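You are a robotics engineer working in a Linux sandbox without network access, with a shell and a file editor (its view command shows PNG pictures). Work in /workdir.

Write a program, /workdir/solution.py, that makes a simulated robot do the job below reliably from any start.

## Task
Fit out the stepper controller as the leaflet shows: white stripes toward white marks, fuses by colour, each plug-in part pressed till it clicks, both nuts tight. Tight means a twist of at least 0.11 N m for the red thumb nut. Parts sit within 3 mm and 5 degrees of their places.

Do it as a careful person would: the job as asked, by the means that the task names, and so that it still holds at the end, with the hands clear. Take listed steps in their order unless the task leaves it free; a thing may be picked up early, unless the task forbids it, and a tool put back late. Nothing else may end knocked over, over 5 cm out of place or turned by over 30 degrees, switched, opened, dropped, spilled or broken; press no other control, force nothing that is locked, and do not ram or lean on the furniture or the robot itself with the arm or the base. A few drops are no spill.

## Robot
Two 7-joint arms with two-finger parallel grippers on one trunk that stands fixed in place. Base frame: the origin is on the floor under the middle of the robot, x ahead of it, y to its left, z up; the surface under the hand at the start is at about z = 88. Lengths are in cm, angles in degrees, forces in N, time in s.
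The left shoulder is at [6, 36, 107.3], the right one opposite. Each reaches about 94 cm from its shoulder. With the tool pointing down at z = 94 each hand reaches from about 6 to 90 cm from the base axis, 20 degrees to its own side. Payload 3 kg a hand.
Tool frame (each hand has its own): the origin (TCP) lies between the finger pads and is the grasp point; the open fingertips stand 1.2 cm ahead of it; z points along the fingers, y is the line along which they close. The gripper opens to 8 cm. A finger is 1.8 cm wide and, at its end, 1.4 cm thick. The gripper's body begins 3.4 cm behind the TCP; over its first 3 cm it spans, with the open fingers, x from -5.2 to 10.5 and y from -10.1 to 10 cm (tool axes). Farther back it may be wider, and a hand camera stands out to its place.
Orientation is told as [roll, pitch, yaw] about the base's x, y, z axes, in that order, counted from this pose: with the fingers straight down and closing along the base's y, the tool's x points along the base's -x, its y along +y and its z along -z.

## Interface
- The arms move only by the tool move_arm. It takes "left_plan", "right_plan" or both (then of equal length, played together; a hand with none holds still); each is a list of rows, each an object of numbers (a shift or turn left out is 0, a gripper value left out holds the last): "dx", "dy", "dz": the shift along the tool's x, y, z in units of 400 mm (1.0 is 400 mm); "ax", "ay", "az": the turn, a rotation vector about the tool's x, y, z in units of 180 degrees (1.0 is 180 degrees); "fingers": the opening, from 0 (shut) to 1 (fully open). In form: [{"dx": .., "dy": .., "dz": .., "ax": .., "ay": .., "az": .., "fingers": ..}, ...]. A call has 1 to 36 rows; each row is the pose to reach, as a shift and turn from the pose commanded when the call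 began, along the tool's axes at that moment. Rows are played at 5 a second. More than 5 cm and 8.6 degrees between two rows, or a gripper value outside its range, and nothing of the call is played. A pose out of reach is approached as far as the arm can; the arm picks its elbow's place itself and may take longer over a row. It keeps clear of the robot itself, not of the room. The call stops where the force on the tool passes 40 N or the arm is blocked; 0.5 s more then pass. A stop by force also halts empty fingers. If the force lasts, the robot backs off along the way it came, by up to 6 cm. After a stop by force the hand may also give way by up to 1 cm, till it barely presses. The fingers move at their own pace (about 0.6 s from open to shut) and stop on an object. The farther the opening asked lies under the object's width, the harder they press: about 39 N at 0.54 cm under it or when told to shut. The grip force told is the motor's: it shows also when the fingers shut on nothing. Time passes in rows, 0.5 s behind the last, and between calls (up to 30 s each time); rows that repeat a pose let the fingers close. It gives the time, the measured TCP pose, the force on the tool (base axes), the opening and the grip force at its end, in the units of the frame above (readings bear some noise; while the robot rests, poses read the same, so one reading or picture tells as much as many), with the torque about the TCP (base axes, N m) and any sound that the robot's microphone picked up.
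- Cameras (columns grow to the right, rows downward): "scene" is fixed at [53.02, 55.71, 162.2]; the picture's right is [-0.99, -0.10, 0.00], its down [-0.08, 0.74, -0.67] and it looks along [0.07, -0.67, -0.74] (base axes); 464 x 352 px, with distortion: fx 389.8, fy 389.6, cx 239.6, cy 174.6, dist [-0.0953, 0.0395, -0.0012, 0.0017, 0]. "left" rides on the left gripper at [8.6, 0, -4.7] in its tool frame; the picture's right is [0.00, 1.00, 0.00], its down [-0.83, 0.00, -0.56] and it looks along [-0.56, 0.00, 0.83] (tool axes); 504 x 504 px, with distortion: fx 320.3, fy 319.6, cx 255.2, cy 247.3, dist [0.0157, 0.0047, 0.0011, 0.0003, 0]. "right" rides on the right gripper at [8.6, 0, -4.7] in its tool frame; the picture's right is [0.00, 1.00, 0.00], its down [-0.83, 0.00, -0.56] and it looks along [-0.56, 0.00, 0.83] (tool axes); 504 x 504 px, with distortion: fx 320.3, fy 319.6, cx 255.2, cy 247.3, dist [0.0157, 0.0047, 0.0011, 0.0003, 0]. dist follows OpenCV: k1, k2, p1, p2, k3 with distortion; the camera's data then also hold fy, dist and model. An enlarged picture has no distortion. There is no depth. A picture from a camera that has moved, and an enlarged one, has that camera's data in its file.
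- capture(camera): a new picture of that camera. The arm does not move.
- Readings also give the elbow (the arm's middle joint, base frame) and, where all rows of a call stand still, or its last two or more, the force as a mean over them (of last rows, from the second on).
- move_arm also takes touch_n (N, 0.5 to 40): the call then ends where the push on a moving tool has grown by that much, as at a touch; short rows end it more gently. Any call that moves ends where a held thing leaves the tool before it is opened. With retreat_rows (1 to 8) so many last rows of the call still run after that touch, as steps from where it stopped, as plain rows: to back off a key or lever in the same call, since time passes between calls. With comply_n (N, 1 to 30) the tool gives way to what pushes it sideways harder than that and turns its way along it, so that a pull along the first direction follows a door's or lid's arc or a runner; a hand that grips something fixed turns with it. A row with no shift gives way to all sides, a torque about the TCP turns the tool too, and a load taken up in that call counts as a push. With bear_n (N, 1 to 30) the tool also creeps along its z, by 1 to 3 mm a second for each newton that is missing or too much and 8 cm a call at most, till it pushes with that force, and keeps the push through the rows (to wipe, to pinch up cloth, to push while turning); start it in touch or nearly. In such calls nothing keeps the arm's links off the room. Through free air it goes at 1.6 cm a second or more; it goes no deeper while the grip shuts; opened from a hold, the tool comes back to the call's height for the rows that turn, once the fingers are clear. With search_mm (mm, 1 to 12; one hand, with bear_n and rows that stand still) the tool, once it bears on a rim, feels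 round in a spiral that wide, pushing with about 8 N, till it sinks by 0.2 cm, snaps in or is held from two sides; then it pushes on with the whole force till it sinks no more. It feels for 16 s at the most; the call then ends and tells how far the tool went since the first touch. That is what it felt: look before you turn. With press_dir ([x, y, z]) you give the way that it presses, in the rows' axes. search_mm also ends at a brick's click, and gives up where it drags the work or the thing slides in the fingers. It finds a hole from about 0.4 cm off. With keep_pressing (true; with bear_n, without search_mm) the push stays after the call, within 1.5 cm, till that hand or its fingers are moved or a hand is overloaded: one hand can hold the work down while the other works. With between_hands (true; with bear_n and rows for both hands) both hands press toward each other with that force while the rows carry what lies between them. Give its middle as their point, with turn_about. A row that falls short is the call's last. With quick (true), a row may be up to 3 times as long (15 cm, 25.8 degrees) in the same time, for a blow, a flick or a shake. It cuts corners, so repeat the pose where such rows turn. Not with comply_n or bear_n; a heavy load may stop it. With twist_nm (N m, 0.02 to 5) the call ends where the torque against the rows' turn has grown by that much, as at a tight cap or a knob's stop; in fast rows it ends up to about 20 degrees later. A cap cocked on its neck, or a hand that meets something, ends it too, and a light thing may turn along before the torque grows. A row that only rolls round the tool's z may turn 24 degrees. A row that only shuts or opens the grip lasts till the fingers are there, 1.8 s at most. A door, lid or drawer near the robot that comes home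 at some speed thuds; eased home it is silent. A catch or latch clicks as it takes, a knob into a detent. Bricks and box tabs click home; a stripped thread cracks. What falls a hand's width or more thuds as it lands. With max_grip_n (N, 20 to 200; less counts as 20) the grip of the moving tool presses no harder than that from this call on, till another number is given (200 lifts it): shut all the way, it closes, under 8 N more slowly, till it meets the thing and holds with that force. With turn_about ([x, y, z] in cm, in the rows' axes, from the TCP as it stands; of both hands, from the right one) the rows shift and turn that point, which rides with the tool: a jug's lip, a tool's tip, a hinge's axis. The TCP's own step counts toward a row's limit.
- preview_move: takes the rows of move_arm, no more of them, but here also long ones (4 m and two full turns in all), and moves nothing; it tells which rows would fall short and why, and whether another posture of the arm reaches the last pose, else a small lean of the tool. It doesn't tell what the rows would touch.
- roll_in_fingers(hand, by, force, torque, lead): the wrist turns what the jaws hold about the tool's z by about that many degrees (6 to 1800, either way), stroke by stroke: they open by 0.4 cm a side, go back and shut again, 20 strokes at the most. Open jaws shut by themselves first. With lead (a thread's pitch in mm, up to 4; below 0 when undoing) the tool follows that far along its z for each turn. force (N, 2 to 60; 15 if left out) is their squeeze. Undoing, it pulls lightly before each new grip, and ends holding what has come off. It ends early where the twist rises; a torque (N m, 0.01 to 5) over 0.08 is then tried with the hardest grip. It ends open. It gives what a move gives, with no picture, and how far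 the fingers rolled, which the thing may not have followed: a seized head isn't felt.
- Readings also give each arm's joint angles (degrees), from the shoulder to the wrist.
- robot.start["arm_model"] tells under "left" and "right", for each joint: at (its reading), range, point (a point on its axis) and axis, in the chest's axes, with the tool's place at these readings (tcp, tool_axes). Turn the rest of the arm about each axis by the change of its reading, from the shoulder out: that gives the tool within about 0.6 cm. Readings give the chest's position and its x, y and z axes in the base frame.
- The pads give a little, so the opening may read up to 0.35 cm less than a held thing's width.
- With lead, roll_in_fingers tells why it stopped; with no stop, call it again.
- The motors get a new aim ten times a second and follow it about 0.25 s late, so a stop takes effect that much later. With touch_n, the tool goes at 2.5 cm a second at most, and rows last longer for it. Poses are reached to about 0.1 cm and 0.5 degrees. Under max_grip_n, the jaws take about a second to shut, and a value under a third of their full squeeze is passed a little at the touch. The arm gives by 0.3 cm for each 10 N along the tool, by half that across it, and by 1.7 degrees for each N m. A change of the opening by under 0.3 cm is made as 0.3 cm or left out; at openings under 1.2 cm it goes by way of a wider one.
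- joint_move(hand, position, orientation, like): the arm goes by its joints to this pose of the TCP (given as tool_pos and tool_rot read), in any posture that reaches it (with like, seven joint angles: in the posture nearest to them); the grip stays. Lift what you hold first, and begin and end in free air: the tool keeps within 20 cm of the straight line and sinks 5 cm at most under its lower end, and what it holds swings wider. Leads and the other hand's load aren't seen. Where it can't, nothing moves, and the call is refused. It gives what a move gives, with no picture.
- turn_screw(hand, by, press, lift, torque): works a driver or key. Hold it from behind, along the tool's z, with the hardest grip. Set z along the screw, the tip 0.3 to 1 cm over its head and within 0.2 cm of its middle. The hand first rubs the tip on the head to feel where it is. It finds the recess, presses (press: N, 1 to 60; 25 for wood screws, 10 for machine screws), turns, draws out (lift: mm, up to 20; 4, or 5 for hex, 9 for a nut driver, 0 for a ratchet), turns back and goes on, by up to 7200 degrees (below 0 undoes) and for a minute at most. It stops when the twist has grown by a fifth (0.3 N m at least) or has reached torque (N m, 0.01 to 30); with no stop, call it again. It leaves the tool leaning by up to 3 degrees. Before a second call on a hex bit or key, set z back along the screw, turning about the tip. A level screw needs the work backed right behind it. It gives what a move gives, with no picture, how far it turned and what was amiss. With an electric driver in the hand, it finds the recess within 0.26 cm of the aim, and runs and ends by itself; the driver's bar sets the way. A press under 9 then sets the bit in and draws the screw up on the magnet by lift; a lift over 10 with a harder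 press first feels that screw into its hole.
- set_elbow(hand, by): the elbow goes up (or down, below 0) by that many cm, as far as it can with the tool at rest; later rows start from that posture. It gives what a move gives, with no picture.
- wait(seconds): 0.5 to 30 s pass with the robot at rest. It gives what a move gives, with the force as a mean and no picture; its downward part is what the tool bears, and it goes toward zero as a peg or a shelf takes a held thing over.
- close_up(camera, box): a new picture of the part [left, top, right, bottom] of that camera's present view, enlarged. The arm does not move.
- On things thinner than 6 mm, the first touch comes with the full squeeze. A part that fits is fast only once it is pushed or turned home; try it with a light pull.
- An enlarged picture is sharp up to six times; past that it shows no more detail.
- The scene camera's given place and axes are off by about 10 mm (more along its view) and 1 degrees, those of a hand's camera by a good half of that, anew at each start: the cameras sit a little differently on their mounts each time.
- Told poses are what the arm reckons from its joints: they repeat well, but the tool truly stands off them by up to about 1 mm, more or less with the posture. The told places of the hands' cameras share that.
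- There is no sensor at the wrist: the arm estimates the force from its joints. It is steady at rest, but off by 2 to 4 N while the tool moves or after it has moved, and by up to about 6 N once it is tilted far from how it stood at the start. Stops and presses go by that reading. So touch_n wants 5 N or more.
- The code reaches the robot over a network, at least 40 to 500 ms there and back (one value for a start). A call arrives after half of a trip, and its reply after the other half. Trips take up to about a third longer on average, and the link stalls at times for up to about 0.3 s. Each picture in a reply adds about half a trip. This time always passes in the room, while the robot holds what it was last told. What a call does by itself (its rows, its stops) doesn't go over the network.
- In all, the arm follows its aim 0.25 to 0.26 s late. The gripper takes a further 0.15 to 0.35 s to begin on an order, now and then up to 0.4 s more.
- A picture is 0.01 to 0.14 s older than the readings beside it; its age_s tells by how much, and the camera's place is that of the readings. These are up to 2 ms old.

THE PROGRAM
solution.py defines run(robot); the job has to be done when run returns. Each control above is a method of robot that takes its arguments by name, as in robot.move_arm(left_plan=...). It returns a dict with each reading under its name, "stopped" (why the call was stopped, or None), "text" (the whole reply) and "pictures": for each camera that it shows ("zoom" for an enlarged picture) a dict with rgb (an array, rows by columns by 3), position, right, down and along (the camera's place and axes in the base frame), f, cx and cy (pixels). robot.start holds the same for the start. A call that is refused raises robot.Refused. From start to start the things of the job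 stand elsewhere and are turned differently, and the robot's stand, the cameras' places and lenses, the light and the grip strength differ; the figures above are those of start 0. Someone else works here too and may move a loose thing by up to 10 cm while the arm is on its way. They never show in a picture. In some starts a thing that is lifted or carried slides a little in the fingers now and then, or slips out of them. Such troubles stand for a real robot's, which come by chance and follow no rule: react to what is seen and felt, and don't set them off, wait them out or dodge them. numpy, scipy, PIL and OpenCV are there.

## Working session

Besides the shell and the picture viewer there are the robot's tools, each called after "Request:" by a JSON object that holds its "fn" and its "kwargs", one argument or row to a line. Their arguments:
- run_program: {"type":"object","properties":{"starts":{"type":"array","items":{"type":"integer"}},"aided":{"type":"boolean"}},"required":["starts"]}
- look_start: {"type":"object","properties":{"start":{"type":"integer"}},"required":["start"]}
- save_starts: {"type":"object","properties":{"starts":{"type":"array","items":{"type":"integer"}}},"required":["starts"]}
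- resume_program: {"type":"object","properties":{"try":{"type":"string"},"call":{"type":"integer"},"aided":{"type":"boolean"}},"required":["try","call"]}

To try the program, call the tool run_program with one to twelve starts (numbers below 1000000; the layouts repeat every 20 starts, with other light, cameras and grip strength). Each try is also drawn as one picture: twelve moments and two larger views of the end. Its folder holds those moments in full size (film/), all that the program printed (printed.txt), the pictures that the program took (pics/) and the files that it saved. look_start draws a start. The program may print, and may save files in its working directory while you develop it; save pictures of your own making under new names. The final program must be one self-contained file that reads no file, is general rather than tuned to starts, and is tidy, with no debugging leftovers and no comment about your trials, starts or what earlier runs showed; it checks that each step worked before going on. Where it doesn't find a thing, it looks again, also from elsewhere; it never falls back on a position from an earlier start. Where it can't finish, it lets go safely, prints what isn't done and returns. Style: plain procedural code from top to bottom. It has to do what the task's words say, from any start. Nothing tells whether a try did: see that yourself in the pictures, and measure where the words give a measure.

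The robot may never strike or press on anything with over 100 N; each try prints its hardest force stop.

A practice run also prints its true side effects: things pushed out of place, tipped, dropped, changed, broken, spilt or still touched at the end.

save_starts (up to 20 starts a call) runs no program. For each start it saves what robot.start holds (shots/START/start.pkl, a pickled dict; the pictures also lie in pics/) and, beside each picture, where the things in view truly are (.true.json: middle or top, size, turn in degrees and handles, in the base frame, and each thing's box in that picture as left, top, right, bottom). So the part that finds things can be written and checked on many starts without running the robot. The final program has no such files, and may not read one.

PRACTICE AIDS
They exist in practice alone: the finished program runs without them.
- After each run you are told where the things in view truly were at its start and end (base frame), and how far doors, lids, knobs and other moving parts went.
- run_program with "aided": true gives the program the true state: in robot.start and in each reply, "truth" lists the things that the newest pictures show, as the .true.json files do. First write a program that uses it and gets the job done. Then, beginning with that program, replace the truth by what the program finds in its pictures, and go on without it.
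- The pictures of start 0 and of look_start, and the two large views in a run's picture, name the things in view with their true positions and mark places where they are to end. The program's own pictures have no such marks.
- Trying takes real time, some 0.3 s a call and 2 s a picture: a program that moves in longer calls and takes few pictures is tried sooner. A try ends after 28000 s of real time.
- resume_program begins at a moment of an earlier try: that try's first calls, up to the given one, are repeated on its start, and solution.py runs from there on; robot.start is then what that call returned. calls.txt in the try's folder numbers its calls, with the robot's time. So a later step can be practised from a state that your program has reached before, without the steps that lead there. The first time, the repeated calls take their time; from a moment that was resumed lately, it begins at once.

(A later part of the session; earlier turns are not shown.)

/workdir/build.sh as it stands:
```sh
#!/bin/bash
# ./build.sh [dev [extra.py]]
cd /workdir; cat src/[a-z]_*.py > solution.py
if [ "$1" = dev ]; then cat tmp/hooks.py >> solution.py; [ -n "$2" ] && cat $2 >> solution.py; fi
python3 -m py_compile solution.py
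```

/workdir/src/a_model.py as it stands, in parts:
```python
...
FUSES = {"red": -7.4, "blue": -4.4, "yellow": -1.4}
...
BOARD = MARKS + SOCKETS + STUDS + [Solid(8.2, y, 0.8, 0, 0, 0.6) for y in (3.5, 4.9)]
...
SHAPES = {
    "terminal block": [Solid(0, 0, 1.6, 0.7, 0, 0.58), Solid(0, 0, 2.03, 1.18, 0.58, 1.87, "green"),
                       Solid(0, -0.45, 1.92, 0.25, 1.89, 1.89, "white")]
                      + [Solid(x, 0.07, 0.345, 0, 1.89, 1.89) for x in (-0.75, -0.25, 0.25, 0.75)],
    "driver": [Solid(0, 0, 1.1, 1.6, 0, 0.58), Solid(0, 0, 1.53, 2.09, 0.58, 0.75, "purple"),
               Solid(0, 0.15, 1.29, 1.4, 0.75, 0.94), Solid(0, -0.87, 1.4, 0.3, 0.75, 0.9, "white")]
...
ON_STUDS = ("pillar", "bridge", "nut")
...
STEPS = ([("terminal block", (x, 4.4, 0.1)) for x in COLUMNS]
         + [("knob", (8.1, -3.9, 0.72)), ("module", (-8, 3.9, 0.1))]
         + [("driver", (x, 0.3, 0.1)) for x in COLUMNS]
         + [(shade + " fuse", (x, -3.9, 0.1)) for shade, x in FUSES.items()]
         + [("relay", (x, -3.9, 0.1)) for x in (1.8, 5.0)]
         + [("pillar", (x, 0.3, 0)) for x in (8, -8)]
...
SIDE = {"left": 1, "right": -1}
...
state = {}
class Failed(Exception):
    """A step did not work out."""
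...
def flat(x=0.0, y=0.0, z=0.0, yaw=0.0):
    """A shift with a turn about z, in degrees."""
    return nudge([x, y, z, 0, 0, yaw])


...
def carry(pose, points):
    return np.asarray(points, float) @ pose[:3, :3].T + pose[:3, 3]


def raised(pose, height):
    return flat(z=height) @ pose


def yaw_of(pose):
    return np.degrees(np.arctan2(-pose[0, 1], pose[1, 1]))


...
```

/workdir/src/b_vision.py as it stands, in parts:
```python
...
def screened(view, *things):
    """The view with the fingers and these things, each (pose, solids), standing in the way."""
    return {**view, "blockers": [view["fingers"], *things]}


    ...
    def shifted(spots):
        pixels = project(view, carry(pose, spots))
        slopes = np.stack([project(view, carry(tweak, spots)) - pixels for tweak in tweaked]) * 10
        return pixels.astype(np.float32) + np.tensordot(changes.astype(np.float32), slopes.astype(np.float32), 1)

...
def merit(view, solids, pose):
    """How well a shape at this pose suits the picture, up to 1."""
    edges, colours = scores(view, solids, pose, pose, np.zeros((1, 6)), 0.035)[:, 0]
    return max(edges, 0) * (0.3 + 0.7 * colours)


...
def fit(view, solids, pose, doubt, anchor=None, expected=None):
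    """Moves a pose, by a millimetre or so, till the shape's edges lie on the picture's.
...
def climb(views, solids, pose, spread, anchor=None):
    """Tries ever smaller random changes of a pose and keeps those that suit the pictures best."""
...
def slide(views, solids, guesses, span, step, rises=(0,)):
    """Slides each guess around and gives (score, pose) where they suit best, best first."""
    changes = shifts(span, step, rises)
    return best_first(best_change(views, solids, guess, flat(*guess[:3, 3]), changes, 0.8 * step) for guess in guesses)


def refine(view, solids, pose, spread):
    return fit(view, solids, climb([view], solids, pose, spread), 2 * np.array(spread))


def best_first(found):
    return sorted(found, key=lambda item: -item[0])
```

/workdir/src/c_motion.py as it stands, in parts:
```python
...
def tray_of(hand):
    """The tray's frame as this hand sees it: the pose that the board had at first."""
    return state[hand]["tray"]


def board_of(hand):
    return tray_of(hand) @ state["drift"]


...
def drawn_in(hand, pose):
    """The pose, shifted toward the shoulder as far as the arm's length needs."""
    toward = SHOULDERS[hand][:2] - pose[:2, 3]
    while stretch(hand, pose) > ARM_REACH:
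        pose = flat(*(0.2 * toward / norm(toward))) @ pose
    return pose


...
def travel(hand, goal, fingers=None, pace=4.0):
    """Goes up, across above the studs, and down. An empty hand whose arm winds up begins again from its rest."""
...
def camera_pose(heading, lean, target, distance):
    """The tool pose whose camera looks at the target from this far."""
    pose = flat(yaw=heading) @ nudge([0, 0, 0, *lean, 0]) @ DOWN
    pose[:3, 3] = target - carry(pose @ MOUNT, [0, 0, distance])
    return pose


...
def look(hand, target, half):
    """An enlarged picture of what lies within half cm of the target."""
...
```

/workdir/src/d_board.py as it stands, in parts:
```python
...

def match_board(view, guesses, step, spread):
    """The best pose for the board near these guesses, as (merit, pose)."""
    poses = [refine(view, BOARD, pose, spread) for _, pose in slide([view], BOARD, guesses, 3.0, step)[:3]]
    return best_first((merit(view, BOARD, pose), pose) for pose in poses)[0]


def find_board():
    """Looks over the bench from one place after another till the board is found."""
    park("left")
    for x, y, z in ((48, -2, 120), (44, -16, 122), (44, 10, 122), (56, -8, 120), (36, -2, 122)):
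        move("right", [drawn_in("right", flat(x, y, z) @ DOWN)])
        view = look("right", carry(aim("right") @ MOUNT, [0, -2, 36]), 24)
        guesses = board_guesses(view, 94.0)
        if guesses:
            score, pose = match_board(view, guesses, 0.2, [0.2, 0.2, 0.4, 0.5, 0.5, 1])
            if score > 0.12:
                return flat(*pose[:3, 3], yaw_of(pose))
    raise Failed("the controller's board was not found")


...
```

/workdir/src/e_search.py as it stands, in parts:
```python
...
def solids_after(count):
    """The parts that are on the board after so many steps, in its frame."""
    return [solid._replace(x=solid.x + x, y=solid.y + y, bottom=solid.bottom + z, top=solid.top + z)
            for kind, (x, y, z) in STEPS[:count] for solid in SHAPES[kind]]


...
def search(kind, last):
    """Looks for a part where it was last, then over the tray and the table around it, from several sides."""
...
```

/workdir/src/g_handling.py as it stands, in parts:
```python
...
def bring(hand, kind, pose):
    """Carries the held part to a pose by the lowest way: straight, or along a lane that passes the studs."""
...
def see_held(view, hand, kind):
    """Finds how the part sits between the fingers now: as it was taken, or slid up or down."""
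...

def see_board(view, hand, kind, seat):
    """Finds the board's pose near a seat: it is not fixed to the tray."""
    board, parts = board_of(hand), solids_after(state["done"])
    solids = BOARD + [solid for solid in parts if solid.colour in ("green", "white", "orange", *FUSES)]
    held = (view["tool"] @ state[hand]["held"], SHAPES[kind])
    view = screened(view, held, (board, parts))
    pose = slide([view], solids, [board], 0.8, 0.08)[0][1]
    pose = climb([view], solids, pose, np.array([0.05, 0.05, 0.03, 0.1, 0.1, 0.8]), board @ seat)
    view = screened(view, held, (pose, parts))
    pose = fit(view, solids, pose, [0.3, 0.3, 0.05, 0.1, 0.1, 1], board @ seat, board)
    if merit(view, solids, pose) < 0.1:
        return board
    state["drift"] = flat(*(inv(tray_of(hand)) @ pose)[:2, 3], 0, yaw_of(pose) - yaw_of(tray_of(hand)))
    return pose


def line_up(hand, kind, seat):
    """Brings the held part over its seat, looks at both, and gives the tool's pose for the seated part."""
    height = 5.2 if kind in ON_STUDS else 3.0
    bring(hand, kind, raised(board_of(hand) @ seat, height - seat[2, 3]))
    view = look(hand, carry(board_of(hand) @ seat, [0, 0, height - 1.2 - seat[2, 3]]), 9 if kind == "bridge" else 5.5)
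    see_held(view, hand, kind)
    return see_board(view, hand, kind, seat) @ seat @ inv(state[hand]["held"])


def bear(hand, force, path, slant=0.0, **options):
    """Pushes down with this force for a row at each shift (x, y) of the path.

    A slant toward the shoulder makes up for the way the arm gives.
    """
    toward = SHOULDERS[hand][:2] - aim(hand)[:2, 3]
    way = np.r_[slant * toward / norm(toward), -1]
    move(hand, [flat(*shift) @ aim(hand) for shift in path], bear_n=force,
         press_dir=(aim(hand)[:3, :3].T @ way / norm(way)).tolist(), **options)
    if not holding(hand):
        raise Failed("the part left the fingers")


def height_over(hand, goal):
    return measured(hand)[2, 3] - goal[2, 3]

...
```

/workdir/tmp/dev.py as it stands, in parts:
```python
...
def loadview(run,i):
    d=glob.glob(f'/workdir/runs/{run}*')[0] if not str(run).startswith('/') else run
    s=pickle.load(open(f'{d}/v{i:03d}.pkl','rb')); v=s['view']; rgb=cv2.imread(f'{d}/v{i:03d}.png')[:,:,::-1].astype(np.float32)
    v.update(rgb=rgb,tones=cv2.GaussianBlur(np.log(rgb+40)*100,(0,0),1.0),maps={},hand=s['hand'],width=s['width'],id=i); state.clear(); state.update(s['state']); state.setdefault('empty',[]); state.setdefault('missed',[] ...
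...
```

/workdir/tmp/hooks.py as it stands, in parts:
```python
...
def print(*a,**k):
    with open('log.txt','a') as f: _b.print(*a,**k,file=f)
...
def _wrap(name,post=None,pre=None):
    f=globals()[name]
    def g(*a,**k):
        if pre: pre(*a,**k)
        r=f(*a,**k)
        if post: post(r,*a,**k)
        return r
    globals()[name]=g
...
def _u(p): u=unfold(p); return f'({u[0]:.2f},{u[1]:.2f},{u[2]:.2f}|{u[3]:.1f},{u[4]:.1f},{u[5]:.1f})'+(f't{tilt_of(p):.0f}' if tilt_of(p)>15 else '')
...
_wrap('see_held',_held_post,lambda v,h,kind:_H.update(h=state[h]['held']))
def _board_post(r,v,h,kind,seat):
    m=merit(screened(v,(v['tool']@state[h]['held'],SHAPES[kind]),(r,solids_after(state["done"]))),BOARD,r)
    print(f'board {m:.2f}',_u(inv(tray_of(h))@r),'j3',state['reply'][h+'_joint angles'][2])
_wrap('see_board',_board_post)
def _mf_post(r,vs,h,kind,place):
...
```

View /workdir/tmp/m.png

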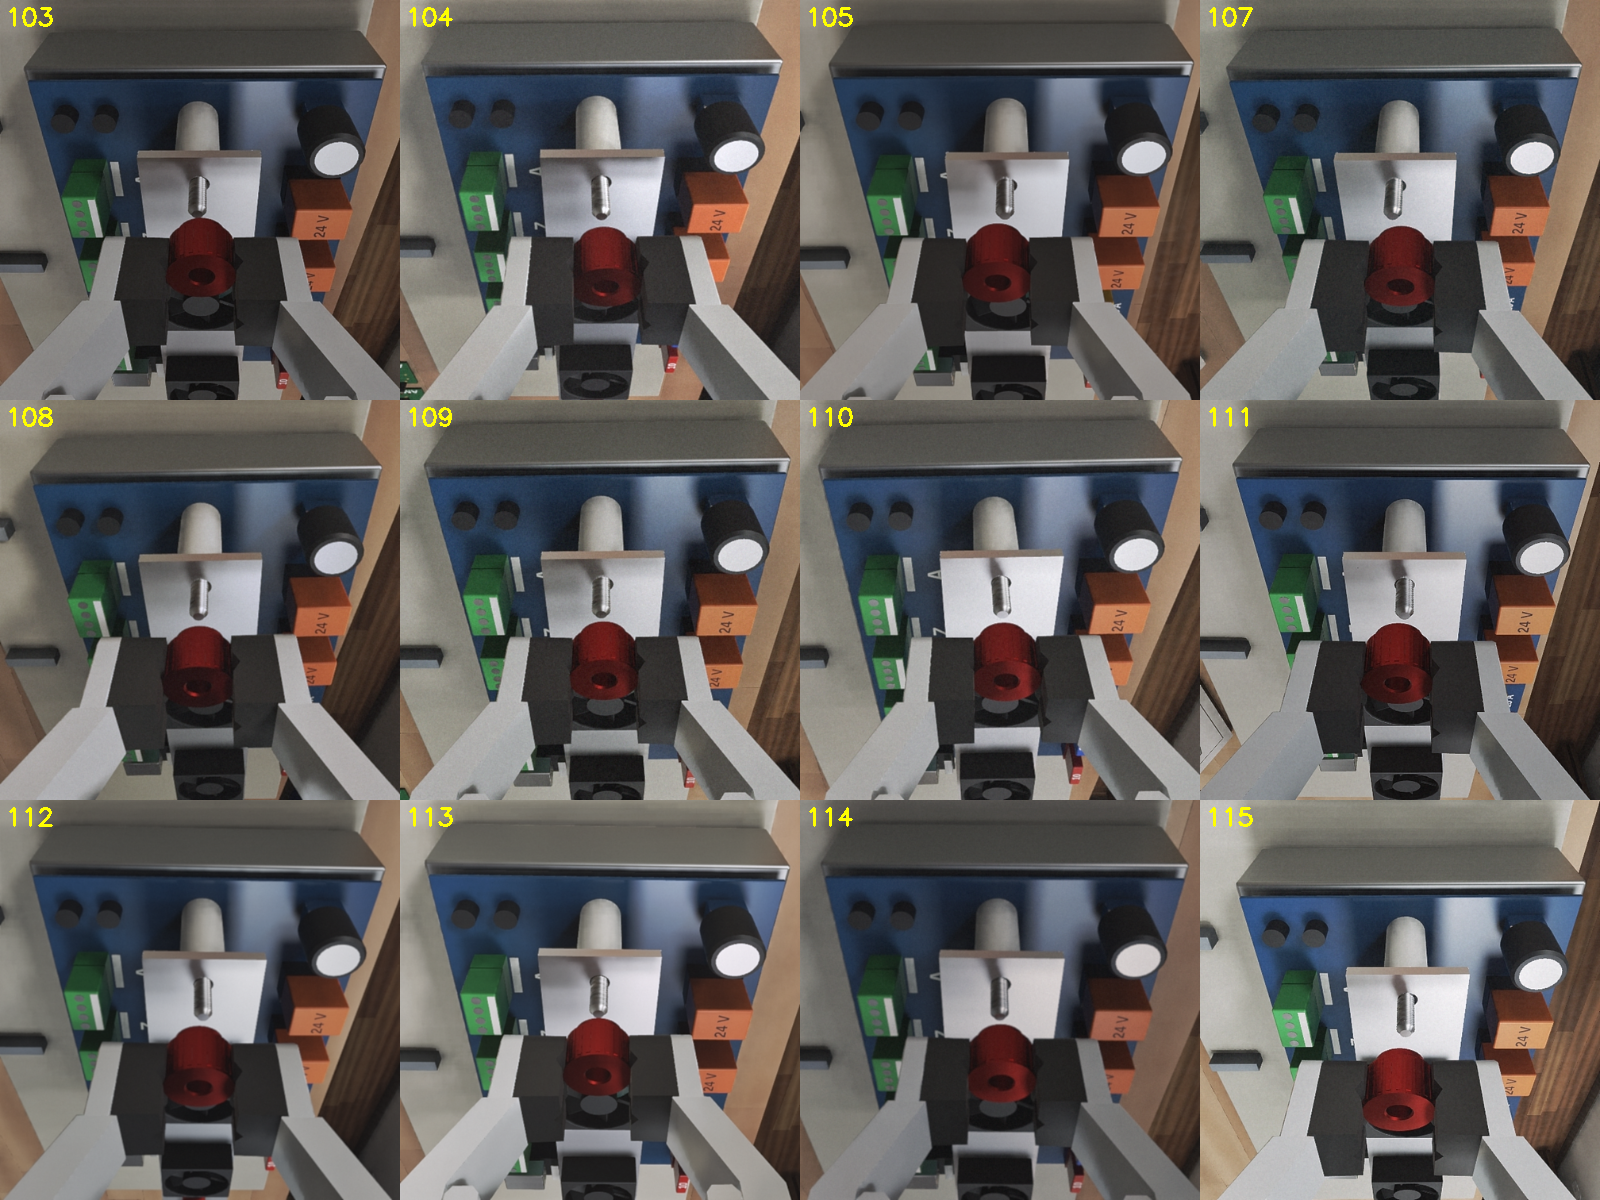

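```bash
cd /workdir && cat > tmp/bias.py <<'E'
import re,sys,glob,numpy as np,collections
np.set_printoptions(precision=2,suppress=True,linewidth=200)
rows=collections.defaultdict(list)
for d in sorted(sum([glob.glob('/workdir/runs/'+a+'*') for a in sys.argv[1:]],[])):
    t=open(d+'/log.txt').read()
    for blk in t.split('== ')[1:]:
        kind=blk.split(' [')[0]
        if kind in('nut','pillar','bridge') or 'Trying' in blk or 'DROP' in blk: continue
        pl=re.search(r'plan (\w+) hold \(([^|]*)\|([^)]*)\)',blk); 
        b=re.findall(r'move \w bear_n=(\d+)( search_mm\S+)? \[(.*?)\] h=(\S+) F \[(.*?)\](.*)',blk)
        if not b: continue
        P=np.array([[float(x) for x in r[2].split()] for r in b]); h=[float(r[3]) for r in b]
        searched=any(r[1] for r in b)
        yaw=abs(float(pl[3].split(',')[2]))>90
        rows[(kind.split()[-1],pl[1],yaw)].append((d[-3:],kind,searched,h[0],h[1] if len(h)>1 else np.nan,*(P[-1]-P[0])[:2],len(b)))
for k,v in sorted(rows.items()):
    a=np.array([r[2:] for r in v],float); s=a[:,0]>0
    print(k,len(v),'searched',s.sum(),'h0',np.percentile(a[:,1],[10,50,90]),'shift plain',a[~s,3:5].mean(0),a[~s,3:5].std(0))
    if s.any(): print('     searched shifts',' '.join(f'{r[0]}:({r[5]:.2f},{r[6]:.2f})' for r in v if r[2]))
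E
python3 tmp/bias.py 037 030 026 029 028
```

```text
('block', 'left', False) 135 searched 1 h0 [0.14 0.18 0.52] shift plain [-0.02 -0.02] [0.03 0.03]
     searched shifts t87:(-0.10,-0.06)
('block', 'right', True) 4 searched 0 h0 [0.1  0.13 0.16] shift plain [ 0.02 -0.02] [0.02 0.02]
('driver', 'left', False) 130 searched 11 h0 [0.1  0.45 0.58] shift plain [-0.03 -0.03] [0.04 0.03]
     searched shifts t82:(-0.08,-0.08) t88:(-0.13,-0.07) t89:(-0.08,-0.09) 102:(-0.08,-0.11) t95:(-0.08,-0.12) 107:(-0.12,-0.09) 110:(-0.21,-0.14) 111:(-0.03,-0.11) 111:(-0.05,-0.09) 111:(-0.07,-0.11) 111:(-0.08,-0.13)
('driver', 'right', True) 15 searched 2 h0 [0.1  0.15 0.49] shift plain [ 0.02 -0.03] [0.03 0.03]
     searched shifts 126:(-0.07,-0.11) 126:(0.03,-0.06)
('fuse', 'left', False) 7 searched 4 h0 [0.57 0.61 0.65] shift plain [-0.03  0.01] [0.03 0.01]
     searched shifts t79:(-0.04,-0.06) t89:(-0.07,-0.07) t89:(-0.02,-0.01) t93:(0.06,-0.10)
('fuse', 'right', True) 106 searched 23 h0 [0.48 0.57 0.64] shift plain [ 0.03 -0.01] [0.04 0.02]
     searched shifts t80:(-0.02,-0.06) t83:(0.00,-0.05) t84:(-0.08,0.08) t84:(0.06,-0.07) t85:(0.06,-0.05) t85:(0.00,-0.03) t87:(0.17,-0.14) t87:(0.02,0.05) 106:(0.12,-0.03) t90:(0.18,-0.12) t91:(0.47,-0.74) 100:(0.02,0.05) t92:(0.11,-0.03) t94:(-0.08,0.09) t95:(-0.06,-0.01) t97:(0.17,-0.22) 105:(0.11,-0.05) 108:(0.11,-0.27) 109:(0.02,-0.06) 111:(0.24,-0.11) 111:(0.17,-0.20) 112:(-0.07,0.19) 114:(0.07,-0.04)
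('knob', 'right', True) 38 searched 0 h0 [0.12 0.37 1.06] shift plain [ 0.01 -0.03] [0.02 0.03]
('module', 'left', False) 37 searched 4 h0 [0.51 0.57 0.63] shift plain [-0.   -0.03] [0.02 0.04]
     searched shifts t80:(0.00,-0.06) 101:(-0.06,-0.05) 102:(-0.03,-0.04) 114:(-0.06,0.13)
('relay', 'right', True) 72 searched 0 h0 [0.55 0.6  0.66] shift plain [ 0.01 -0.02] [0.01 0.02]
```

```bash
cd /workdir && cat src/b_vision.py; cat runs/0{26,28,29,30,37}*/log.txt | grep -o 'board [0-9.]*' | sort | uniq -c | head -12; grep -h "not where it was seen" runs/0{26,28,29,30,37}*/log.txt | sed 's/.*again: //' | sort | uniq -c
```

```text
# ---------------------------------------------------------------- matching shapes to pictures

def told_camera(picture):
    u, _, vt = np.linalg.svd(np.stack([picture["right"], picture["down"], picture["along"]], 1))
    pose = np.eye(4)
    pose[:3, :3], pose[:3, 3] = u @ vt, picture["position"]
    return pose


def make_view(picture, hand):
    rgb = (np.asarray(picture["rgb"]) * state[hand]["gains"]).astype(np.float32)
    told = told_camera(picture)
    return {"told": told, "camera": told @ state[hand]["mount"], "f": picture["f"], "rgb": rgb,
            "centre": np.array([picture["cx"], picture["cy"]]), "size": np.array(rgb.shape[1::-1]),
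            "tones": cv2.GaussianBlur(np.log(rgb + 40) * 100, (0, 0), 1.0), "maps": {}, "blockers": []}


def screened(view, *things):
    """The view with the fingers and these things, each (pose, solids), standing in the way."""
    return {**view, "blockers": [view["fingers"], *things]}


def project(view, points):
    seen = carry(inv(view["camera"]), points)
    return seen[..., :2] / np.maximum(seen[..., 2:], 0.5) * view["f"] + view["centre"]


def in_picture(view, pixels):
    return ((pixels > 3) & (pixels < view["size"] - 4)).all(-1)


def pixels_per_cm(view, pose):
    return view["f"] / max(carry(inv(view["camera"]), pose[:3, 3])[2], 5)


def sample(image, pixels):
    pixels = pixels.astype(np.float32)
    return cv2.remap(image, pixels[..., 0], pixels[..., 1], cv2.INTER_LINEAR)


def hidden(points, eye, solids):
    """Which points lie behind or inside the solids, as seen from the eye."""
    middles, halves, is_round = (values[..., None] for values in extents(tuple(solids)))
    start, halves = points.T[:, None] - middles, halves - 0.015
    ray = (eye - points).T[:, None] + 1e-9
    middle, half = -start / ray, halves / abs(ray)
    enter, leave = (middle - half).max(0), (middle + half).min(0)
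    a, b = ray[0] ** 2 + ray[1] ** 2, start[0] * ray[0] + start[1] * ray[1]
    root = np.sqrt(np.maximum(b * b - a * (start[0] ** 2 + start[1] ** 2 - halves[0] ** 2), 0))
    enter = np.where(is_round, np.maximum(enter, (-b - root) / a), enter)
    leave = np.where(is_round, np.minimum(leave, (-b + root) / a), leave)
    return (np.maximum(enter, 0) < np.minimum(leave, 1)).any(0)


def visible(view, solids, pose, points):
    eye = view["camera"][:3, 3]
    world = carry(pose, points)
    keep = in_picture(view, project(view, world))
    for place, others in [(pose, solids), *view["blockers"]]:
        back = inv(place)
        keep[keep] = ~hidden(carry(back, world[keep]), carry(back, eye), others)
    return keep


def along_line(start, end, step):
    """Rows of a point on a line and the line's direction."""
    way = np.subtract(end, start)
    count = max(2, round(norm(way) / step))
    return np.c_[start + np.arange(1, count)[:, None] / count * way, np.tile(way / norm(way), (count - 1, 1))]


@lru_cache(None)
def edges_of(solids, step):
    """Rows of a point and a direction, along the boxes' edges and round the cylinders' ends."""
    rows = []
    for x, y, width, depth, bottom, top, _ in solids:
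        if depth:
            corners = np.array([[-1, -1], [1, -1], [1, 1], [-1, 1]]) * [width / 2, depth / 2] + [x, y]
            rows += [along_line((*corners[k - 1], z), (*corners[k], z), step) for z in {bottom, top} for k in range(4)]
            rows += [along_line((*corner, bottom), (*corner, top), step) for corner in corners if top > bottom]
        else:
            angle = np.linspace(0, 2 * np.pi, int(np.pi * width / step) + 3, endpoint=False)
            cos, sin, none = np.cos(angle), np.sin(angle), 0 * angle
            rows += [np.c_[x + cos * width / 2, y + sin * width / 2, none + z, -sin, cos, none] for z in {bottom, top}]
    return np.vstack(rows)


def outline(view, solids, pose, step):
    """Points along the edges of a shape that are in sight, and the edges' directions, in its frame."""
    eye = carry(inv(pose), view["camera"][:3, 3])
    rows = [edges_of(tuple(solids), step)]
    for x, y, width, depth, bottom, top, _ in solids:
        if top > bottom and not depth:
            spread = np.arccos(min(1, width / 2 / np.hypot(eye[0] - x, eye[1] - y)))
            angle = np.arctan2(eye[1] - y, eye[0] - x) + np.array([spread, -spread])
            sides = np.c_[np.cos(angle), np.sin(angle)] * width / 2 + [x, y]
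            rows += [along_line((*side, bottom), (*side, top), step) for side in sides]
    rows = np.vstack(rows)
    rows = rows[visible(view, solids, pose, rows[:, :3])]
    return rows[:, :3], rows[:, 3:]


def paintwork(view, solids, pose):
    """For each colour of a shape, evenly spread points of that colour that are in sight, in its frame."""
    eye = carry(inv(pose), view["camera"][:3, 3])
    chance = np.random.default_rng(0)
    spots = {}
    for x, y, width, depth, bottom, top, colour in solids:
        if colour is None:
            continue
        middle, size = np.array([x, y, (top + bottom) / 2]), np.array([width, depth or width, top - bottom])
        sight = (eye - middle) / norm(eye - middle)
        areas = np.roll(size, 1) * np.roll(size, 2) * abs(sight)
        faces = np.repeat([0, 1, 2], np.round(areas * min(100, 240 / areas.sum())).astype(int))
        points = chance.uniform(-0.5, 0.5, (len(faces), 3)) * np.maximum(size - 0.08, 0)
        points[np.arange(len(faces)), faces] = np.copysign(size / 2, sight)[faces]
        if not depth:
            points[:, :2] /= np.maximum(norm(points[:, :2], axis=1, keepdims=True) / (width / 2), 1)
        spots.setdefault(colour, []).append(points + middle)
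    spots = {colour: np.vstack(points) for colour, points in spots.items()}
    return {colour: points[visible(view, solids, pose, points)] for colour, points in spots.items()}


def colour_map(view, colour):
    """How well each pixel suits a colour, from 0 to 1."""
    if colour not in view["maps"]:
        hue, richness, light = cv2.split(cv2.cvtColor(cv2.GaussianBlur(view["rgb"], (0, 0), 0.8), cv2.COLOR_RGB2HSV))
        if colour in HUES:
            middle, least = HUES[colour]
            suits = np.exp(-0.5 * (wrapped(hue - middle) / 14) ** 2) * np.clip(richness / least - 1, 0, 1)
        else:
            small = cv2.resize(light, (63, 63), interpolation=cv2.INTER_AREA).astype(np.uint8)
            ratio = light / (cv2.resize(cv2.medianBlur(small, 31), light.shape[::-1]) + 1.0)
            low, high = {"dark": (0.75, 0.5), "white": (1.0, 1.3), "pale": (0.55, 0.95)}[colour]
            suits = np.clip((ratio - low) / (high - low), 0, 1)
            suits = suits * np.clip(3 - richness * (4.5 if colour == "dark" else 9), 0, 1)
        view["maps"][colour] = suits.astype(np.float32)
    return view["maps"][colour]


def edge_map(view, blur):
    """The picture's edges as vectors of twice their angle, spread over so many pixels."""
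    blur = max(1.0, round(blur * 2) / 2)
    if blur not in view["maps"]:
        gx, gy = (cv2.Sobel(view["tones"], cv2.CV_32F, *order) / 8 for order in ((1, 0), (0, 1)))
        doubled = np.dstack([(gx * gx - gy * gy).mean(2), 2 * (gx * gy).mean(2)])
        power = norm(doubled, axis=2) + 1e-6
        floor = max(0.7, 3 * np.sqrt(np.median(power)))
        ridge = cv2.Canny((gx * 50).astype(np.int16), (gy * 50).astype(np.int16), 35 * floor, 60 * floor,
                          L2gradient=True) > 0
        field = doubled * (ridge / (power + floor ** 2))[..., None]
        field = cv2.GaussianBlur(field.astype(np.float32), (0, 0), blur) * blur * 2.5
        view["maps"][blur] = field / np.maximum(norm(field, axis=2, keepdims=True), 1)
    return view["maps"][blur]


def edge_normals(view, pose, points, ways):
    pixels = project(view, carry(pose, points))
    along = project(view, carry(pose, points + 0.01 * ways)) - pixels
    return pixels, along[:, ::-1] * [-1, 1] / (norm(along, axis=1, keepdims=True) + 1e-9)


def moved(pose, anchor, change):
    """The pose after a shift and turn that are told in the anchor's frame."""
    return anchor @ nudge(change) @ inv(anchor) @ pose


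def scores(view, solids, pose, anchor, changes, blur):
    """How well the shape's edges and its colours suit the picture after each of these small changes."""
    step = max(0.07, blur * 2) * (2 if len(solids) > 12 else 1)
    points, ways = outline(view, solids, pose, step)
    if len(points) < 10:
        return np.zeros((2, len(changes)))
    cells = np.round(project(view, carry(pose, points)) / (0.7 * step * pixels_per_cm(view, pose)))
    distinct = np.unique(cells @ [1, 1j], return_index=True)[1]
    points, ways = points[distinct], ways[distinct]
    tweaked = anchor @ TWEAKS @ inv(anchor) @ pose

    def shifted(spots):
        pixels = project(view, carry(pose, spots))
        slopes = np.stack([project(view, carry(tweak, spots)) - pixels for tweak in tweaked]) * 10
        return pixels.astype(np.float32) + np.tensordot(changes.astype(np.float32), slopes.astype(np.float32), 1)

    nx, ny = edge_normals(view, pose, points, ways)[1].T
    found = sample(edge_map(view, blur * pixels_per_cm(view, pose)), shifted(points))
    edges = (found[..., 0] @ (nx * nx - ny * ny) + found[..., 1] @ (2 * nx * ny)) / len(points)
    colours, weights = [np.zeros(len(changes))], [1e-6]
    for colour, spots in paintwork(view, solids, pose).items():
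        if len(spots):
            colours.append(sample(colour_map(view, colour), shifted(spots[::1 + len(spots) // 60])).mean(1))
            weights.append(min(len(spots), 40))
    return np.array([edges, np.average(colours, 0, weights)])


def merit(view, solids, pose):
    """How well a shape at this pose suits the picture, up to 1."""
    edges, colours = scores(view, solids, pose, pose, np.zeros((1, 6)), 0.035)[:, 0]
    return max(edges, 0) * (0.3 + 0.7 * colours)


def evidence(views, solids, pose):
    """The mean merit over these pictures, in which a shape counts for less where much of it is hidden."""
    shares = [len(outline(view, solids, pose, 0.15)[0])
              / (len(outline({**view, "blockers": []}, solids, pose, 0.15)[0]) + 1) for view in views]
    return np.dot(shares, [merit(view, solids, pose) for view in views]) / max(sum(shares), 0.6 * len(views))


def nearest_edges(view, pose, points, ways, reach):
    """For each point the best edge within so many pixels: its place, the way across it, and a weight."""
    pixels, normals = edge_normals(view, pose, points, ways)
    steps = np.arange(-reach - 1.5, reach + 1.6, 0.5)
    line = pixels[:, None] + steps[:, None] * normals[:, None]
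    tones = sample(view["tones"], line)
    slope = norm(tones[:, 2:] - tones[:, :-2], axis=2)
    before, middle, after, steps = slope[:, :-2], slope[:, 1:-1], slope[:, 2:], steps[2:-2]
    peaks = np.where((middle >= after) & (middle > before) & in_picture(view, line[:, 2:-2]), middle, 0)
    best = (np.arange(len(points)), (np.sqrt(peaks) * np.exp(-1.4 * (steps / reach) ** 2)).argmax(1))
    offset = steps[best[1]] + np.clip(0.25 * (before - after)[best]
                                      / np.minimum((before - 2 * middle + after)[best], -1e-6), -0.5, 0.5)
    return pixels + offset[:, None] * normals, normals, np.clip((peaks[best] - 1.5) / 5, 0, 1)


def fit(view, solids, pose, doubt, anchor=None, expected=None):
    """Moves a pose, by a millimetre or so, till the shape's edges lie on the picture's.

    doubt tells how far it may be from the expected pose along and about each axis of the anchor.
    """
    scale = pixels_per_cm(view, pose)
    anchor = flat(*pose[:3, 3]) if anchor is None else anchor
    expected = pose if expected is None else expected
    doubt = np.maximum(doubt, 1e-3)
    change = unfold(inv(anchor) @ pose @ inv(expected) @ anchor)
    for reach in (0.08, 0.06, 0.04, 0.04):
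        points, ways = outline(view, solids, pose, 0.15 if len(solids) > 12 else 0.08)
        if len(points) < 10:
            break
        reach = max(2.0, reach * scale)
        targets, normals, weights = nearest_edges(view, pose, points, ways, reach)
        weights = weights / (0.012 * scale) * np.sqrt((2 * len(solids) + 20) / len(points))

        def misses(vector):
            across = ((project(view, carry(moved(expected, anchor, vector), points)) - targets) * normals).sum(1)
            soft = reach / 3 * np.sign(across) * np.sqrt(np.log1p((3 * across / reach) ** 2))
            return np.r_[soft * weights, vector / doubt]

        change = least_squares(misses, change, x_scale=doubt, max_nfev=10).x
        pose = moved(expected, anchor, change)
    return pose


def best_change(views, solids, pose, anchor, changes, blur):
    """Tries a pose with each of the changes, and gives (score, pose) for that which suits the pictures best."""
    score = sum([1, 0.5] @ scores(view, solids, pose, anchor, changes, blur) for view in views)
    return score.max(), moved(pose, anchor, changes[score.argmax()])


def climb(views, solids, pose, spread, anchor=None):
    """Tries ever smaller random changes of a pose and keeps those that suit the pictures best."""
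    chance = np.random.default_rng(1)
    for blur, share in ((0.08, 1.0), (0.06, 0.6), (0.04, 0.35), (0.03, 0.15)):
        changes = np.r_[np.zeros((1, 6)), chance.normal(size=(1200, 6)) * spread * share]
        pose = best_change(views, solids, pose, flat(*pose[:3, 3]) if anchor is None else anchor, changes, blur)[1]
    return pose


def shifts(span, step, rises=(0,)):
    """Changes that cover a level square, at each of these heights."""
    line = np.arange(-span, span + step / 2, step)
    return np.array([(x, y, z, 0, 0, 0) for x in line for y in line for z in rises])


def slide(views, solids, guesses, span, step, rises=(0,)):
    """Slides each guess around and gives (score, pose) where they suit best, best first."""
    changes = shifts(span, step, rises)
    return best_first(best_change(views, solids, guess, flat(*guess[:3, 3]), changes, 0.8 * step) for guess in guesses)


def refine(view, solids, pose, spread):
    return fit(view, solids, climb([view], solids, pose, spread), 2 * np.array(spread))


def best_first(found):
    return sorted(found, key=lambda item: -item[0])


      2 board 0.10
      1 board 0.12
      1 board 0.13
      3 board 0.15
      1 board 0.16
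      3 board 0.17
      1 board 0.18
      1 board 0.19
      1 board 0.20
      3 board 0.21
      2 board 0.22
      2 board 0.23
      1 the driver is not where it was seen
      1 the module is not where it was seen
      1 the relay is not where it was seen
      9 the terminal block is not where it was seen
```

```bash
cd /workdir && cat tmp/dev.py; cat tmp/normal.py; nproc; cat tmp/x_drop.py
```

```text
import pickle,glob,sys,time,os
for _f in sorted(glob.glob('/workdir/src/[a-y]_*.py')): exec(compile(open(_f).read(),_f,'exec'))
np.set_printoptions(precision=3,suppress=True,linewidth=170)
def draw(view,items,k=1,im=None,blockers=()):
    if im is None: im=cv2.resize((255*(view['rgb'][:,:,::-1]/255.)**0.8).astype(np.uint8),None,fx=k,fy=k,interpolation=cv2.INTER_CUBIC)
    for so,M in items:
        P,_=outline({**view,'blockers':list(blockers)},so,M,max(0.05,4/k/pixels_per_cm(view,M)))
        for u in (project(view,carry(M,P))+.5)*k-.5: cv2.circle(im,tuple(np.round(u).astype(int)),0 if k<2 else 1,(255,0,255),-1)
    return im
def grid(ims,n,out='/workdir/tmp/m.png',sz=None):
    ims=[cv2.resize(i,(sz,sz),interpolation=cv2.INTER_AREA) if sz else i for i in ims]
    while len(ims)%n: ims.append(np.zeros_like(ims[0]))
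    cv2.imwrite(out,np.vstack([np.hstack(ims[i:i+n]) for i in range(0,len(ims),n)]))
def loadview(run,i):
    d=glob.glob(f'/workdir/runs/{run}*')[0] if not str(run).startswith('/') else run
    s=pickle.load(open(f'{d}/v{i:03d}.pkl','rb')); v=s['view']; rgb=cv2.imread(f'{d}/v{i:03d}.png')[:,:,::-1].astype(np.float32)
    v.update(rgb=rgb,tones=cv2.GaussianBlur(np.log(rgb+40)*100,(0,0),1.0),maps={},hand=s['hand'],width=s['width'],id=i); state.clear(); state.update(s['state']); state.setdefault('empty',[]); state.setdefault('missed',[]); state.setdefault('stands',[]); state.setdefault('done',len(state.get('fitted',[]))); state[s['hand']]['aim']=v['tool']; state['reply']={s['hand']+'_gripper_width':s['width']}; v['blockers']=[]; v['fingers']=fingers_of(s['hand']); return v
def crop(v,p,half,sz=450,items=(),bl=()):
    c=project(v,p); s=half*pixels_per_cm(v,flat(*p)); k=sz/2/s
    M=np.array([[k,0,sz/2-k*c[0]],[0,k,sz/2-k*c[1]]])
    im=cv2.warpAffine((255*(v['rgb'][:,:,::-1]/255.)**0.7).astype(np.uint8),M,(sz,sz),flags=cv2.INTER_CUBIC)
    for so,P in items:
        pts,_=outline({**v,'blockers':list(bl)},so,P,half/25)
        for u in project(v,carry(P,pts))@M[:,:2].T+M[:,2]: cv2.circle(im,tuple(np.round(u).astype(int)),1,(255,0,255),-1)
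    return im
def U(p): u=unfold(p); return f'({u[0]:.2f},{u[1]:.2f},{u[2]:.2f}|{u[3]:.0f},{u[4]:.0f},{u[5]:.0f})t{tilt_of(p):.0f}'
def C(kind,p): c=carry(p,centre_of(kind)); return f'c({c[0]:.2f},{c[1]:.2f},{c[2]:.2f}) up({p[2,0]:.2f},{p[2,1]:.2f},{p[2,2]:.2f})'
def covering(run,lo,hi,place):
    """best view per heading (same hand as the first) that shows the place"""
    d=glob.glob(f'/workdir/runs/{run}*')[0]; best={}
    for i in range(lo,hi+1):
        if not os.path.exists(f'{d}/v{i:03d}.pkl'): continue
        s=pickle.load(open(f'{d}/v{i:03d}.pkl','rb')); v=s['view']; T=s['state'][s['hand']]['tray']
        px=project(v,carry(T,np.add(place,[0,0,1]))); off=abs(px-v['size']/2).max()
        key=(s['hand'],round(yaw_of(v['tool'])/20))
        if off<200 and (key not in best or off<best[key][0]): best[key]=(off,i)
    return sorted((k,i) for k,(o,i) in best.items())
exec(open('/workdir/tmp/dev.py').read())
import re
for d in sorted(sum([glob.glob('/workdir/runs/'+a+'*') for a in sys.argv[1:]],[])):
    cs=sorted(glob.glob(d+'/c*.pkl'),key=lambda f:int(re.findall(r'c(\d+)\.pkl',f)[0]))
    state.clear(); state.update(pickle.load(open(cs[0],'rb'))); state['missed']=[]; out=[]; t=time.time()
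    for n,(kind,seat) in enumerate(STEPS):
        state['done']=n; seat=flat(*seat)
        if missing(kind): out.append('MISSING '+kind); continue
        try:
            p=choose(kind,pick(kind,seat,None),seat); L=lean_of(p.start@p.hold.tool)
            out.append(p.hand[0]+('' if p.seats else 'X')+(f'L{L:.0f}' if L>1 else '')+('s' if abs(p.hold.tool[0,3]-PARTS[kind].hold[0])>.3 and L<1 else ''))
        except Failed: out.append('FAILED '+kind)
    print(d[-7:],np.round(tray_of('left')[:2,3],0),' '.join(out),f'{time.time()-t:.0f}s',flush=True)
2

import traceback as _tb
_R=[None]; _DROP=[None]
_bring=bring
def bring(hand,kind,pose):
    if _DROP[0] is None: return _bring(hand,kind,pose)
    share,_DROP[0]=_DROP[0],None
    global move
    real=move
    def fake(h,way,**k):
        poses=[aim(h)]
        for w in way: poses+=between(h,poses[-1],w,2.5)
        n=max(2,int(share*len(poses)))
        real(h,poses[1:n],pace=2.6)
        real(h,poses[n:n+1] or poses[-1:],opening(h)+0.9,pace=2.6)
        real(h,[aim(h)],0)
        p=carry(inv(tray_of(h)),aim(h)[:3,3])
        print('DROP',kind,f'{share:.2f}',p,[l for l in state['reply']['text'].split('\n') if 'heard' in l])
        return False
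    move=fake
    try: _bring(hand,kind,pose)
    finally: move=real
def work():
    _R[0]=np.random.default_rng(int(np.asarray(state['robot'].start['pictures']['scene']['rgb']).sum())+_SEED)
    chosen=_R[0].choice(20,_NDROP,replace=False)
    for n,(kind,seat) in enumerate(STEPS):
        if n<state['done']: continue
        _DROP[0]=_R[0].uniform(0.15,0.95) if n in chosen else None
        try:
            if not fit_part(kind,flat(*seat)): print('Not done: nut loose')
        except Failed as e:
            print('Not done:',e)
            for h in SIDE:
                if holding(h): move(h,[raised(aim(h),-15)],touch_n=7); let_go(h)
        except Exception: print(_tb.format_exc())
        state['done']+=1
_SEED,_NDROP=2,4
```

```bash
cd /workdir && cat > tmp/sb.py <<'E'
exec(open('/workdir/tmp/dev.py').read())
import re
rng=np.random.default_rng(int(sys.argv[1]))
def crit(view,hand,kind,seat):
    board, parts = board_of(hand), solids_after(state["done"])
    solids = BOARD + [solid for solid in parts if solid.colour in ("green", "white", "orange", *FUSES)]
    held = (view["tool"] @ state[hand]["held"], SHAPES[kind])
    view = screened(view, held, (board, parts))
    pose = slide([view], solids, [board], 0.8, 0.08)[0][1]
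    pose = climb([view], solids, pose, np.array([0.05, 0.05, 0.03, 0.1, 0.1, 0.8]), board @ seat)
    view = screened(view, held, (pose, parts))
    pose = fit(view, solids, pose, [0.3, 0.3, 0.05, 0.1, 0.1, 1], board @ seat, board)
    return merit(view, solids, pose)
for d in sorted(sum([glob.glob('/workdir/runs/'+a+'*') for a in sys.argv[2:]],[])):
    t=open(d+'/log.txt').read()
    for i in re.findall(r'\[v(\d+)\] held [^\n]*board',t):
        v=loadview(d,int(i)); h=v['hand']; kind,seat=STEPS[state['done']]; seat=flat(*seat)
        a=crit(v,h,kind,seat)
        r,th=rng.uniform(2,8),rng.uniform(0,6.28)
        state['drift']=flat(r*np.cos(th),r*np.sin(th),0,rng.uniform(-8,8))@state['drift']
        print(d[-3:],i,state['done'],f'{a:.3f} {crit(v,h,kind,seat):.3f}',flush=True)
E
(OMP_NUM_THREADS=1 timeout 560 python3 tmp/sb.py 1 037 > tmp/sb1.txt &  OMP_NUM_THREADS=1 timeout 560 python3 tmp/sb.py 2 030 > tmp/sb2.txt; wait); cat tmp/sb1.txt tmp/sb2.txt | python3 -c "
import sys,numpy as np
a=np.array([l.split()[2:] for l in sys.stdin],float); print(len(a))
for n in range(20):
    s=a[a[:,0]==n]; print(n,len(s),'true',np.round(np.percentile(s[:,1],[0,20,50]),2),'shifted',np.round(np.percentile(s[:,2],[50,80,100]),2))"
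```

```text
481
0 24 true [0.59 0.63 0.69] shifted [0.04 0.06 0.36]
1 24 true [0.54 0.59 0.66] shifted [0.04 0.11 0.34]
2 24 true [0.52 0.55 0.63] shifted [0.04 0.09 0.51]
3 24 true [0.43 0.45 0.55] shifted [0.03 0.08 0.24]
4 24 true [0.44 0.49 0.52] shifted [0.03 0.06 0.32]
5 24 true [0.38 0.41 0.46] shifted [0.03 0.05 0.2 ]
6 24 true [0.52 0.58 0.67] shifted [0.04 0.17 0.44]
7 24 true [0.49 0.55 0.62] shifted [0.04 0.09 0.2 ]
8 24 true [0.51 0.55 0.63] shifted [0.03 0.05 0.34]
9 24 true [0.41 0.43 0.5 ] shifted [0.02 0.04 0.09]
10 25 true [0.5  0.69 0.72] shifted [0.04 0.08 0.17]
11 24 true [0.47 0.59 0.68] shifted [0.05 0.08 0.12]
12 24 true [0.51 0.58 0.62] shifted [0.03 0.06 0.19]
13 24 true [0.47 0.59 0.64] shifted [0.03 0.05 0.14]
14 24 true [0.36 0.43 0.47] shifted [0.05 0.11 0.26]
15 24 true [0.5  0.55 0.59] shifted [0.03 0.05 0.21]
16 24 true [0.35 0.41 0.45] shifted [0.04 0.05 0.07]
17 24 true [0.16 0.28 0.34] shifted [0.03 0.04 0.33]
18 24 true [0.35 0.39 0.47] shifted [0.03 0.06 0.08]
19 24 true [0.46 0.52 0.55] shifted [0.04 0.06 0.16]
```

```bash
cd /workdir && cp -r src tmp/src_v5 && python3 - <<'E'
p='src/g_handling.py'; s=open(p).read()
old=s[s.index('def see_board'):s.index('def bear')]
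new='''def see_board(view, hand, kind, seat):
    """The board's pose as the picture shows it near a seat, as (merit, pose): it is not fixed to the tray."""
    board, parts = board_of(hand), solids_after(state["done"])
    solids = BOARD + [solid for solid in parts if solid.colour in ("green", "white", "orange", *FUSES)]
    held = (view["tool"] @ state[hand]["held"], SHAPES[kind])
    view = screened(view, held, (board, parts))
    pose = slide([view], solids, [board], 0.8, 0.08)[0][1]
    pose = climb([view], solids, pose, np.array([0.05, 0.05, 0.03, 0.1, 0.1, 0.8]), board @ seat)
    view = screened(view, held, (pose, parts))
    pose = fit(view, solids, pose, [0.3, 0.3, 0.05, 0.1, 0.1, 1], board @ seat, board)
    return merit(view, solids, pose), pose


def note_board(hand, pose):
    state["drift"] = flat(*(inv(tray_of(hand)) @ pose)[:2, 3], 0, yaw_of(pose) - yaw_of(tray_of(hand)))


def seek_board(hand, kind):
    """Looks for the board from higher up and from several sides, as it may have been shifted."""
    board = board_of(hand)
    guesses = [board @ flat(x, y, 0, turn) for x, y in product((-9, -3, 3, 9), repeat=2) for turn in range(-30, 31, 3)]
    for heading in (0, 70, -45):
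        pose = camera_pose(yaw_of(board) + 90 - heading * SIDE[hand], (0, -10), board[:3, 3], 30)
        travel(hand, drawn_in(hand, pose), pace=2.5)
        view = look(hand, board[:3, 3], 18)
        view = screened(view, (view["tool"] @ state[hand]["held"], SHAPES[kind]))
        score, pose = match_board(view, guesses, 0.25, [0.2, 0.2, 0.03, 0.1, 0.1, 1.5])
        if score > 0.2:
            return note_board(hand, pose)
    raise Failed("the board was not found again")


def line_up(hand, kind, seat):
    """Brings the held part over its seat, looks at both, and gives the tool's pose for the seated part."""
    height = 5.2 if kind in ON_STUDS else 3.0
    for least in (0.12 if kind == "bridge" else 0.27, 0.07):
        bring(hand, kind, raised(board_of(hand) @ seat, height - seat[2, 3]))
        between_them = carry(board_of(hand) @ seat, [0, 0, height - 1.2 - seat[2, 3]])
        view = look(hand, between_them, 9 if kind == "bridge" else 5.5)
        see_held(view, hand, kind)
        score, board = see_board(view, hand, kind, seat)
        if score > least:
            note_board(hand, board)
            return board @ seat @ inv(state[hand]["held"])
        seek_board(hand, kind)
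    raise Failed(f"the seat of the {kind} was not seen")


'''
open(p,'w').write(s.replace(old,new))
p='src/d_board.py'; s=open(p).read()
old=s[s.index('def match_board'):s.index('def find_board')]
new='''def match_board(view, guesses, step, spread):
    """The best pose for the board and the parts on it near these guesses, as (merit, pose)."""
    solids = BOARD + solids_after(state["done"])
    poses = [refine(view, solids, pose, spread) for _, pose in slide([view], solids, guesses, 3.0, step)[:3]]
    return best_first((merit(view, solids, pose), pose) for pose in poses)[0]


'''
open(p,'w').write(s.replace(old,new))
p='tmp/hooks.py'; s=open(p).read()
old=s[s.index('def _board_post'):s.index("_wrap('see_board'")]
new='''def _board_post(r,v,h,kind,seat):
    print(f'board {r[0]:.2f}',_u(inv(tray_of(h))@r[1]),'j3',state['reply'][h+'_joint angles'][2])
_wrap('match_board',lambda r,v,g,*a:print(f'SEEK {r[0]:.2f}',_u(inv(tray_of('left'))@r[1]),'was',_u(state['drift']),f't={_tm.time()-_T0:.0f}') if len(g)>100 else None)
'''
open(p,'w').write(s.replace(old,new))
E
cat > tmp/x_seek.py <<'E'

# dev: before some parts, the belief of the board's pose is falsified (as if the board had been shifted)
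_R=[None]
_line_up=line_up
def line_up(hand,kind,seat):
    if _R[0] is None: _R[0]=np.random.default_rng(int(np.asarray(state['robot'].start['pictures']['scene']['rgb']).sum()))
    if state['done']%2==_PAR[0]:
        bring(hand,kind,raised(board_of(hand)@seat,(5.2 if kind in ON_STUDS else 3.0)-seat[2,3]))
        r,th=_R[0].uniform(1,8),_R[0].uniform(0,6.28)
        print('TRUE',_u(state['drift']))
        state['drift']=flat(r*np.cos(th),r*np.sin(th),0,_R[0].uniform(-15,15))@state['drift']
        seek_board(hand,kind)
    return _line_up(hand,kind,seat)
_PAR=[0]
_prep=prepare
def prepare():
    _prep(); _PAR[0]=int(np.asarray(state['robot'].start['pictures']['scene']['rgb']).sum())%2
def tighten(hand,goal): return True
E
./build.sh dev tmp/x_seek.py
sed -e 's/for i in re.findall.*/for i in re.findall(r"\\[v(\\d+)\\] held [^\\n]*board",t):/' tmp/sb.py | sed -e 's/        a=crit(v,h,kind,seat)/        if kind!="bridge" and state["done"]<4: continue\n        a=crit(v,h,kind,seat); print(d[-7:],i,state["done"],f"{a:.3f}",flush=True); continue/' > tmp/sb_true.py
(OMP_NUM_THREADS=1 timeout 500 python3 tmp/sb_true.py 1 026 028 > tmp/sb1.txt &  OMP_NUM_THREADS=1 timeout 500 python3 tmp/sb_true.py 2 029 025 > tmp/sb2.txt; wait); cat tmp/sb1.txt tmp/sb2.txt | wc -l; cat tmp/sb1.txt tmp/sb2.txt | sort -k4 -n | head -30 | tr '\n' ';'
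```

```text
358
start85 061 17 0.175;start79 061 17 0.202;start82 061 17 0.219;start84 066 17 0.279;start88 112 17 0.293;start80 061 17 0.303;start83 061 17 0.307;start79 063 18 0.309;start68 174 17 0.338;start74 042 5 0.345;start88 095 14 0.359;start78 072 17 0.360;start87 037 5 0.366;start87 065 16 0.373;tart106 218 16 0.378;start72 042 5 0.380;tart106 222 18 0.399;start72 088 16 0.402;start84 064 16 0.404;start90 132 17 0.407;start87 045 9 0.410;start81 078 17 0.414;start85 059 16 0.415;start79 059 16 0.416;start85 037 5 0.416;tart106 180 5 0.417;start73 050 5 0.419;start84 042 5 0.421;start69 065 14 0.422;start82 037 5 0.425;
```

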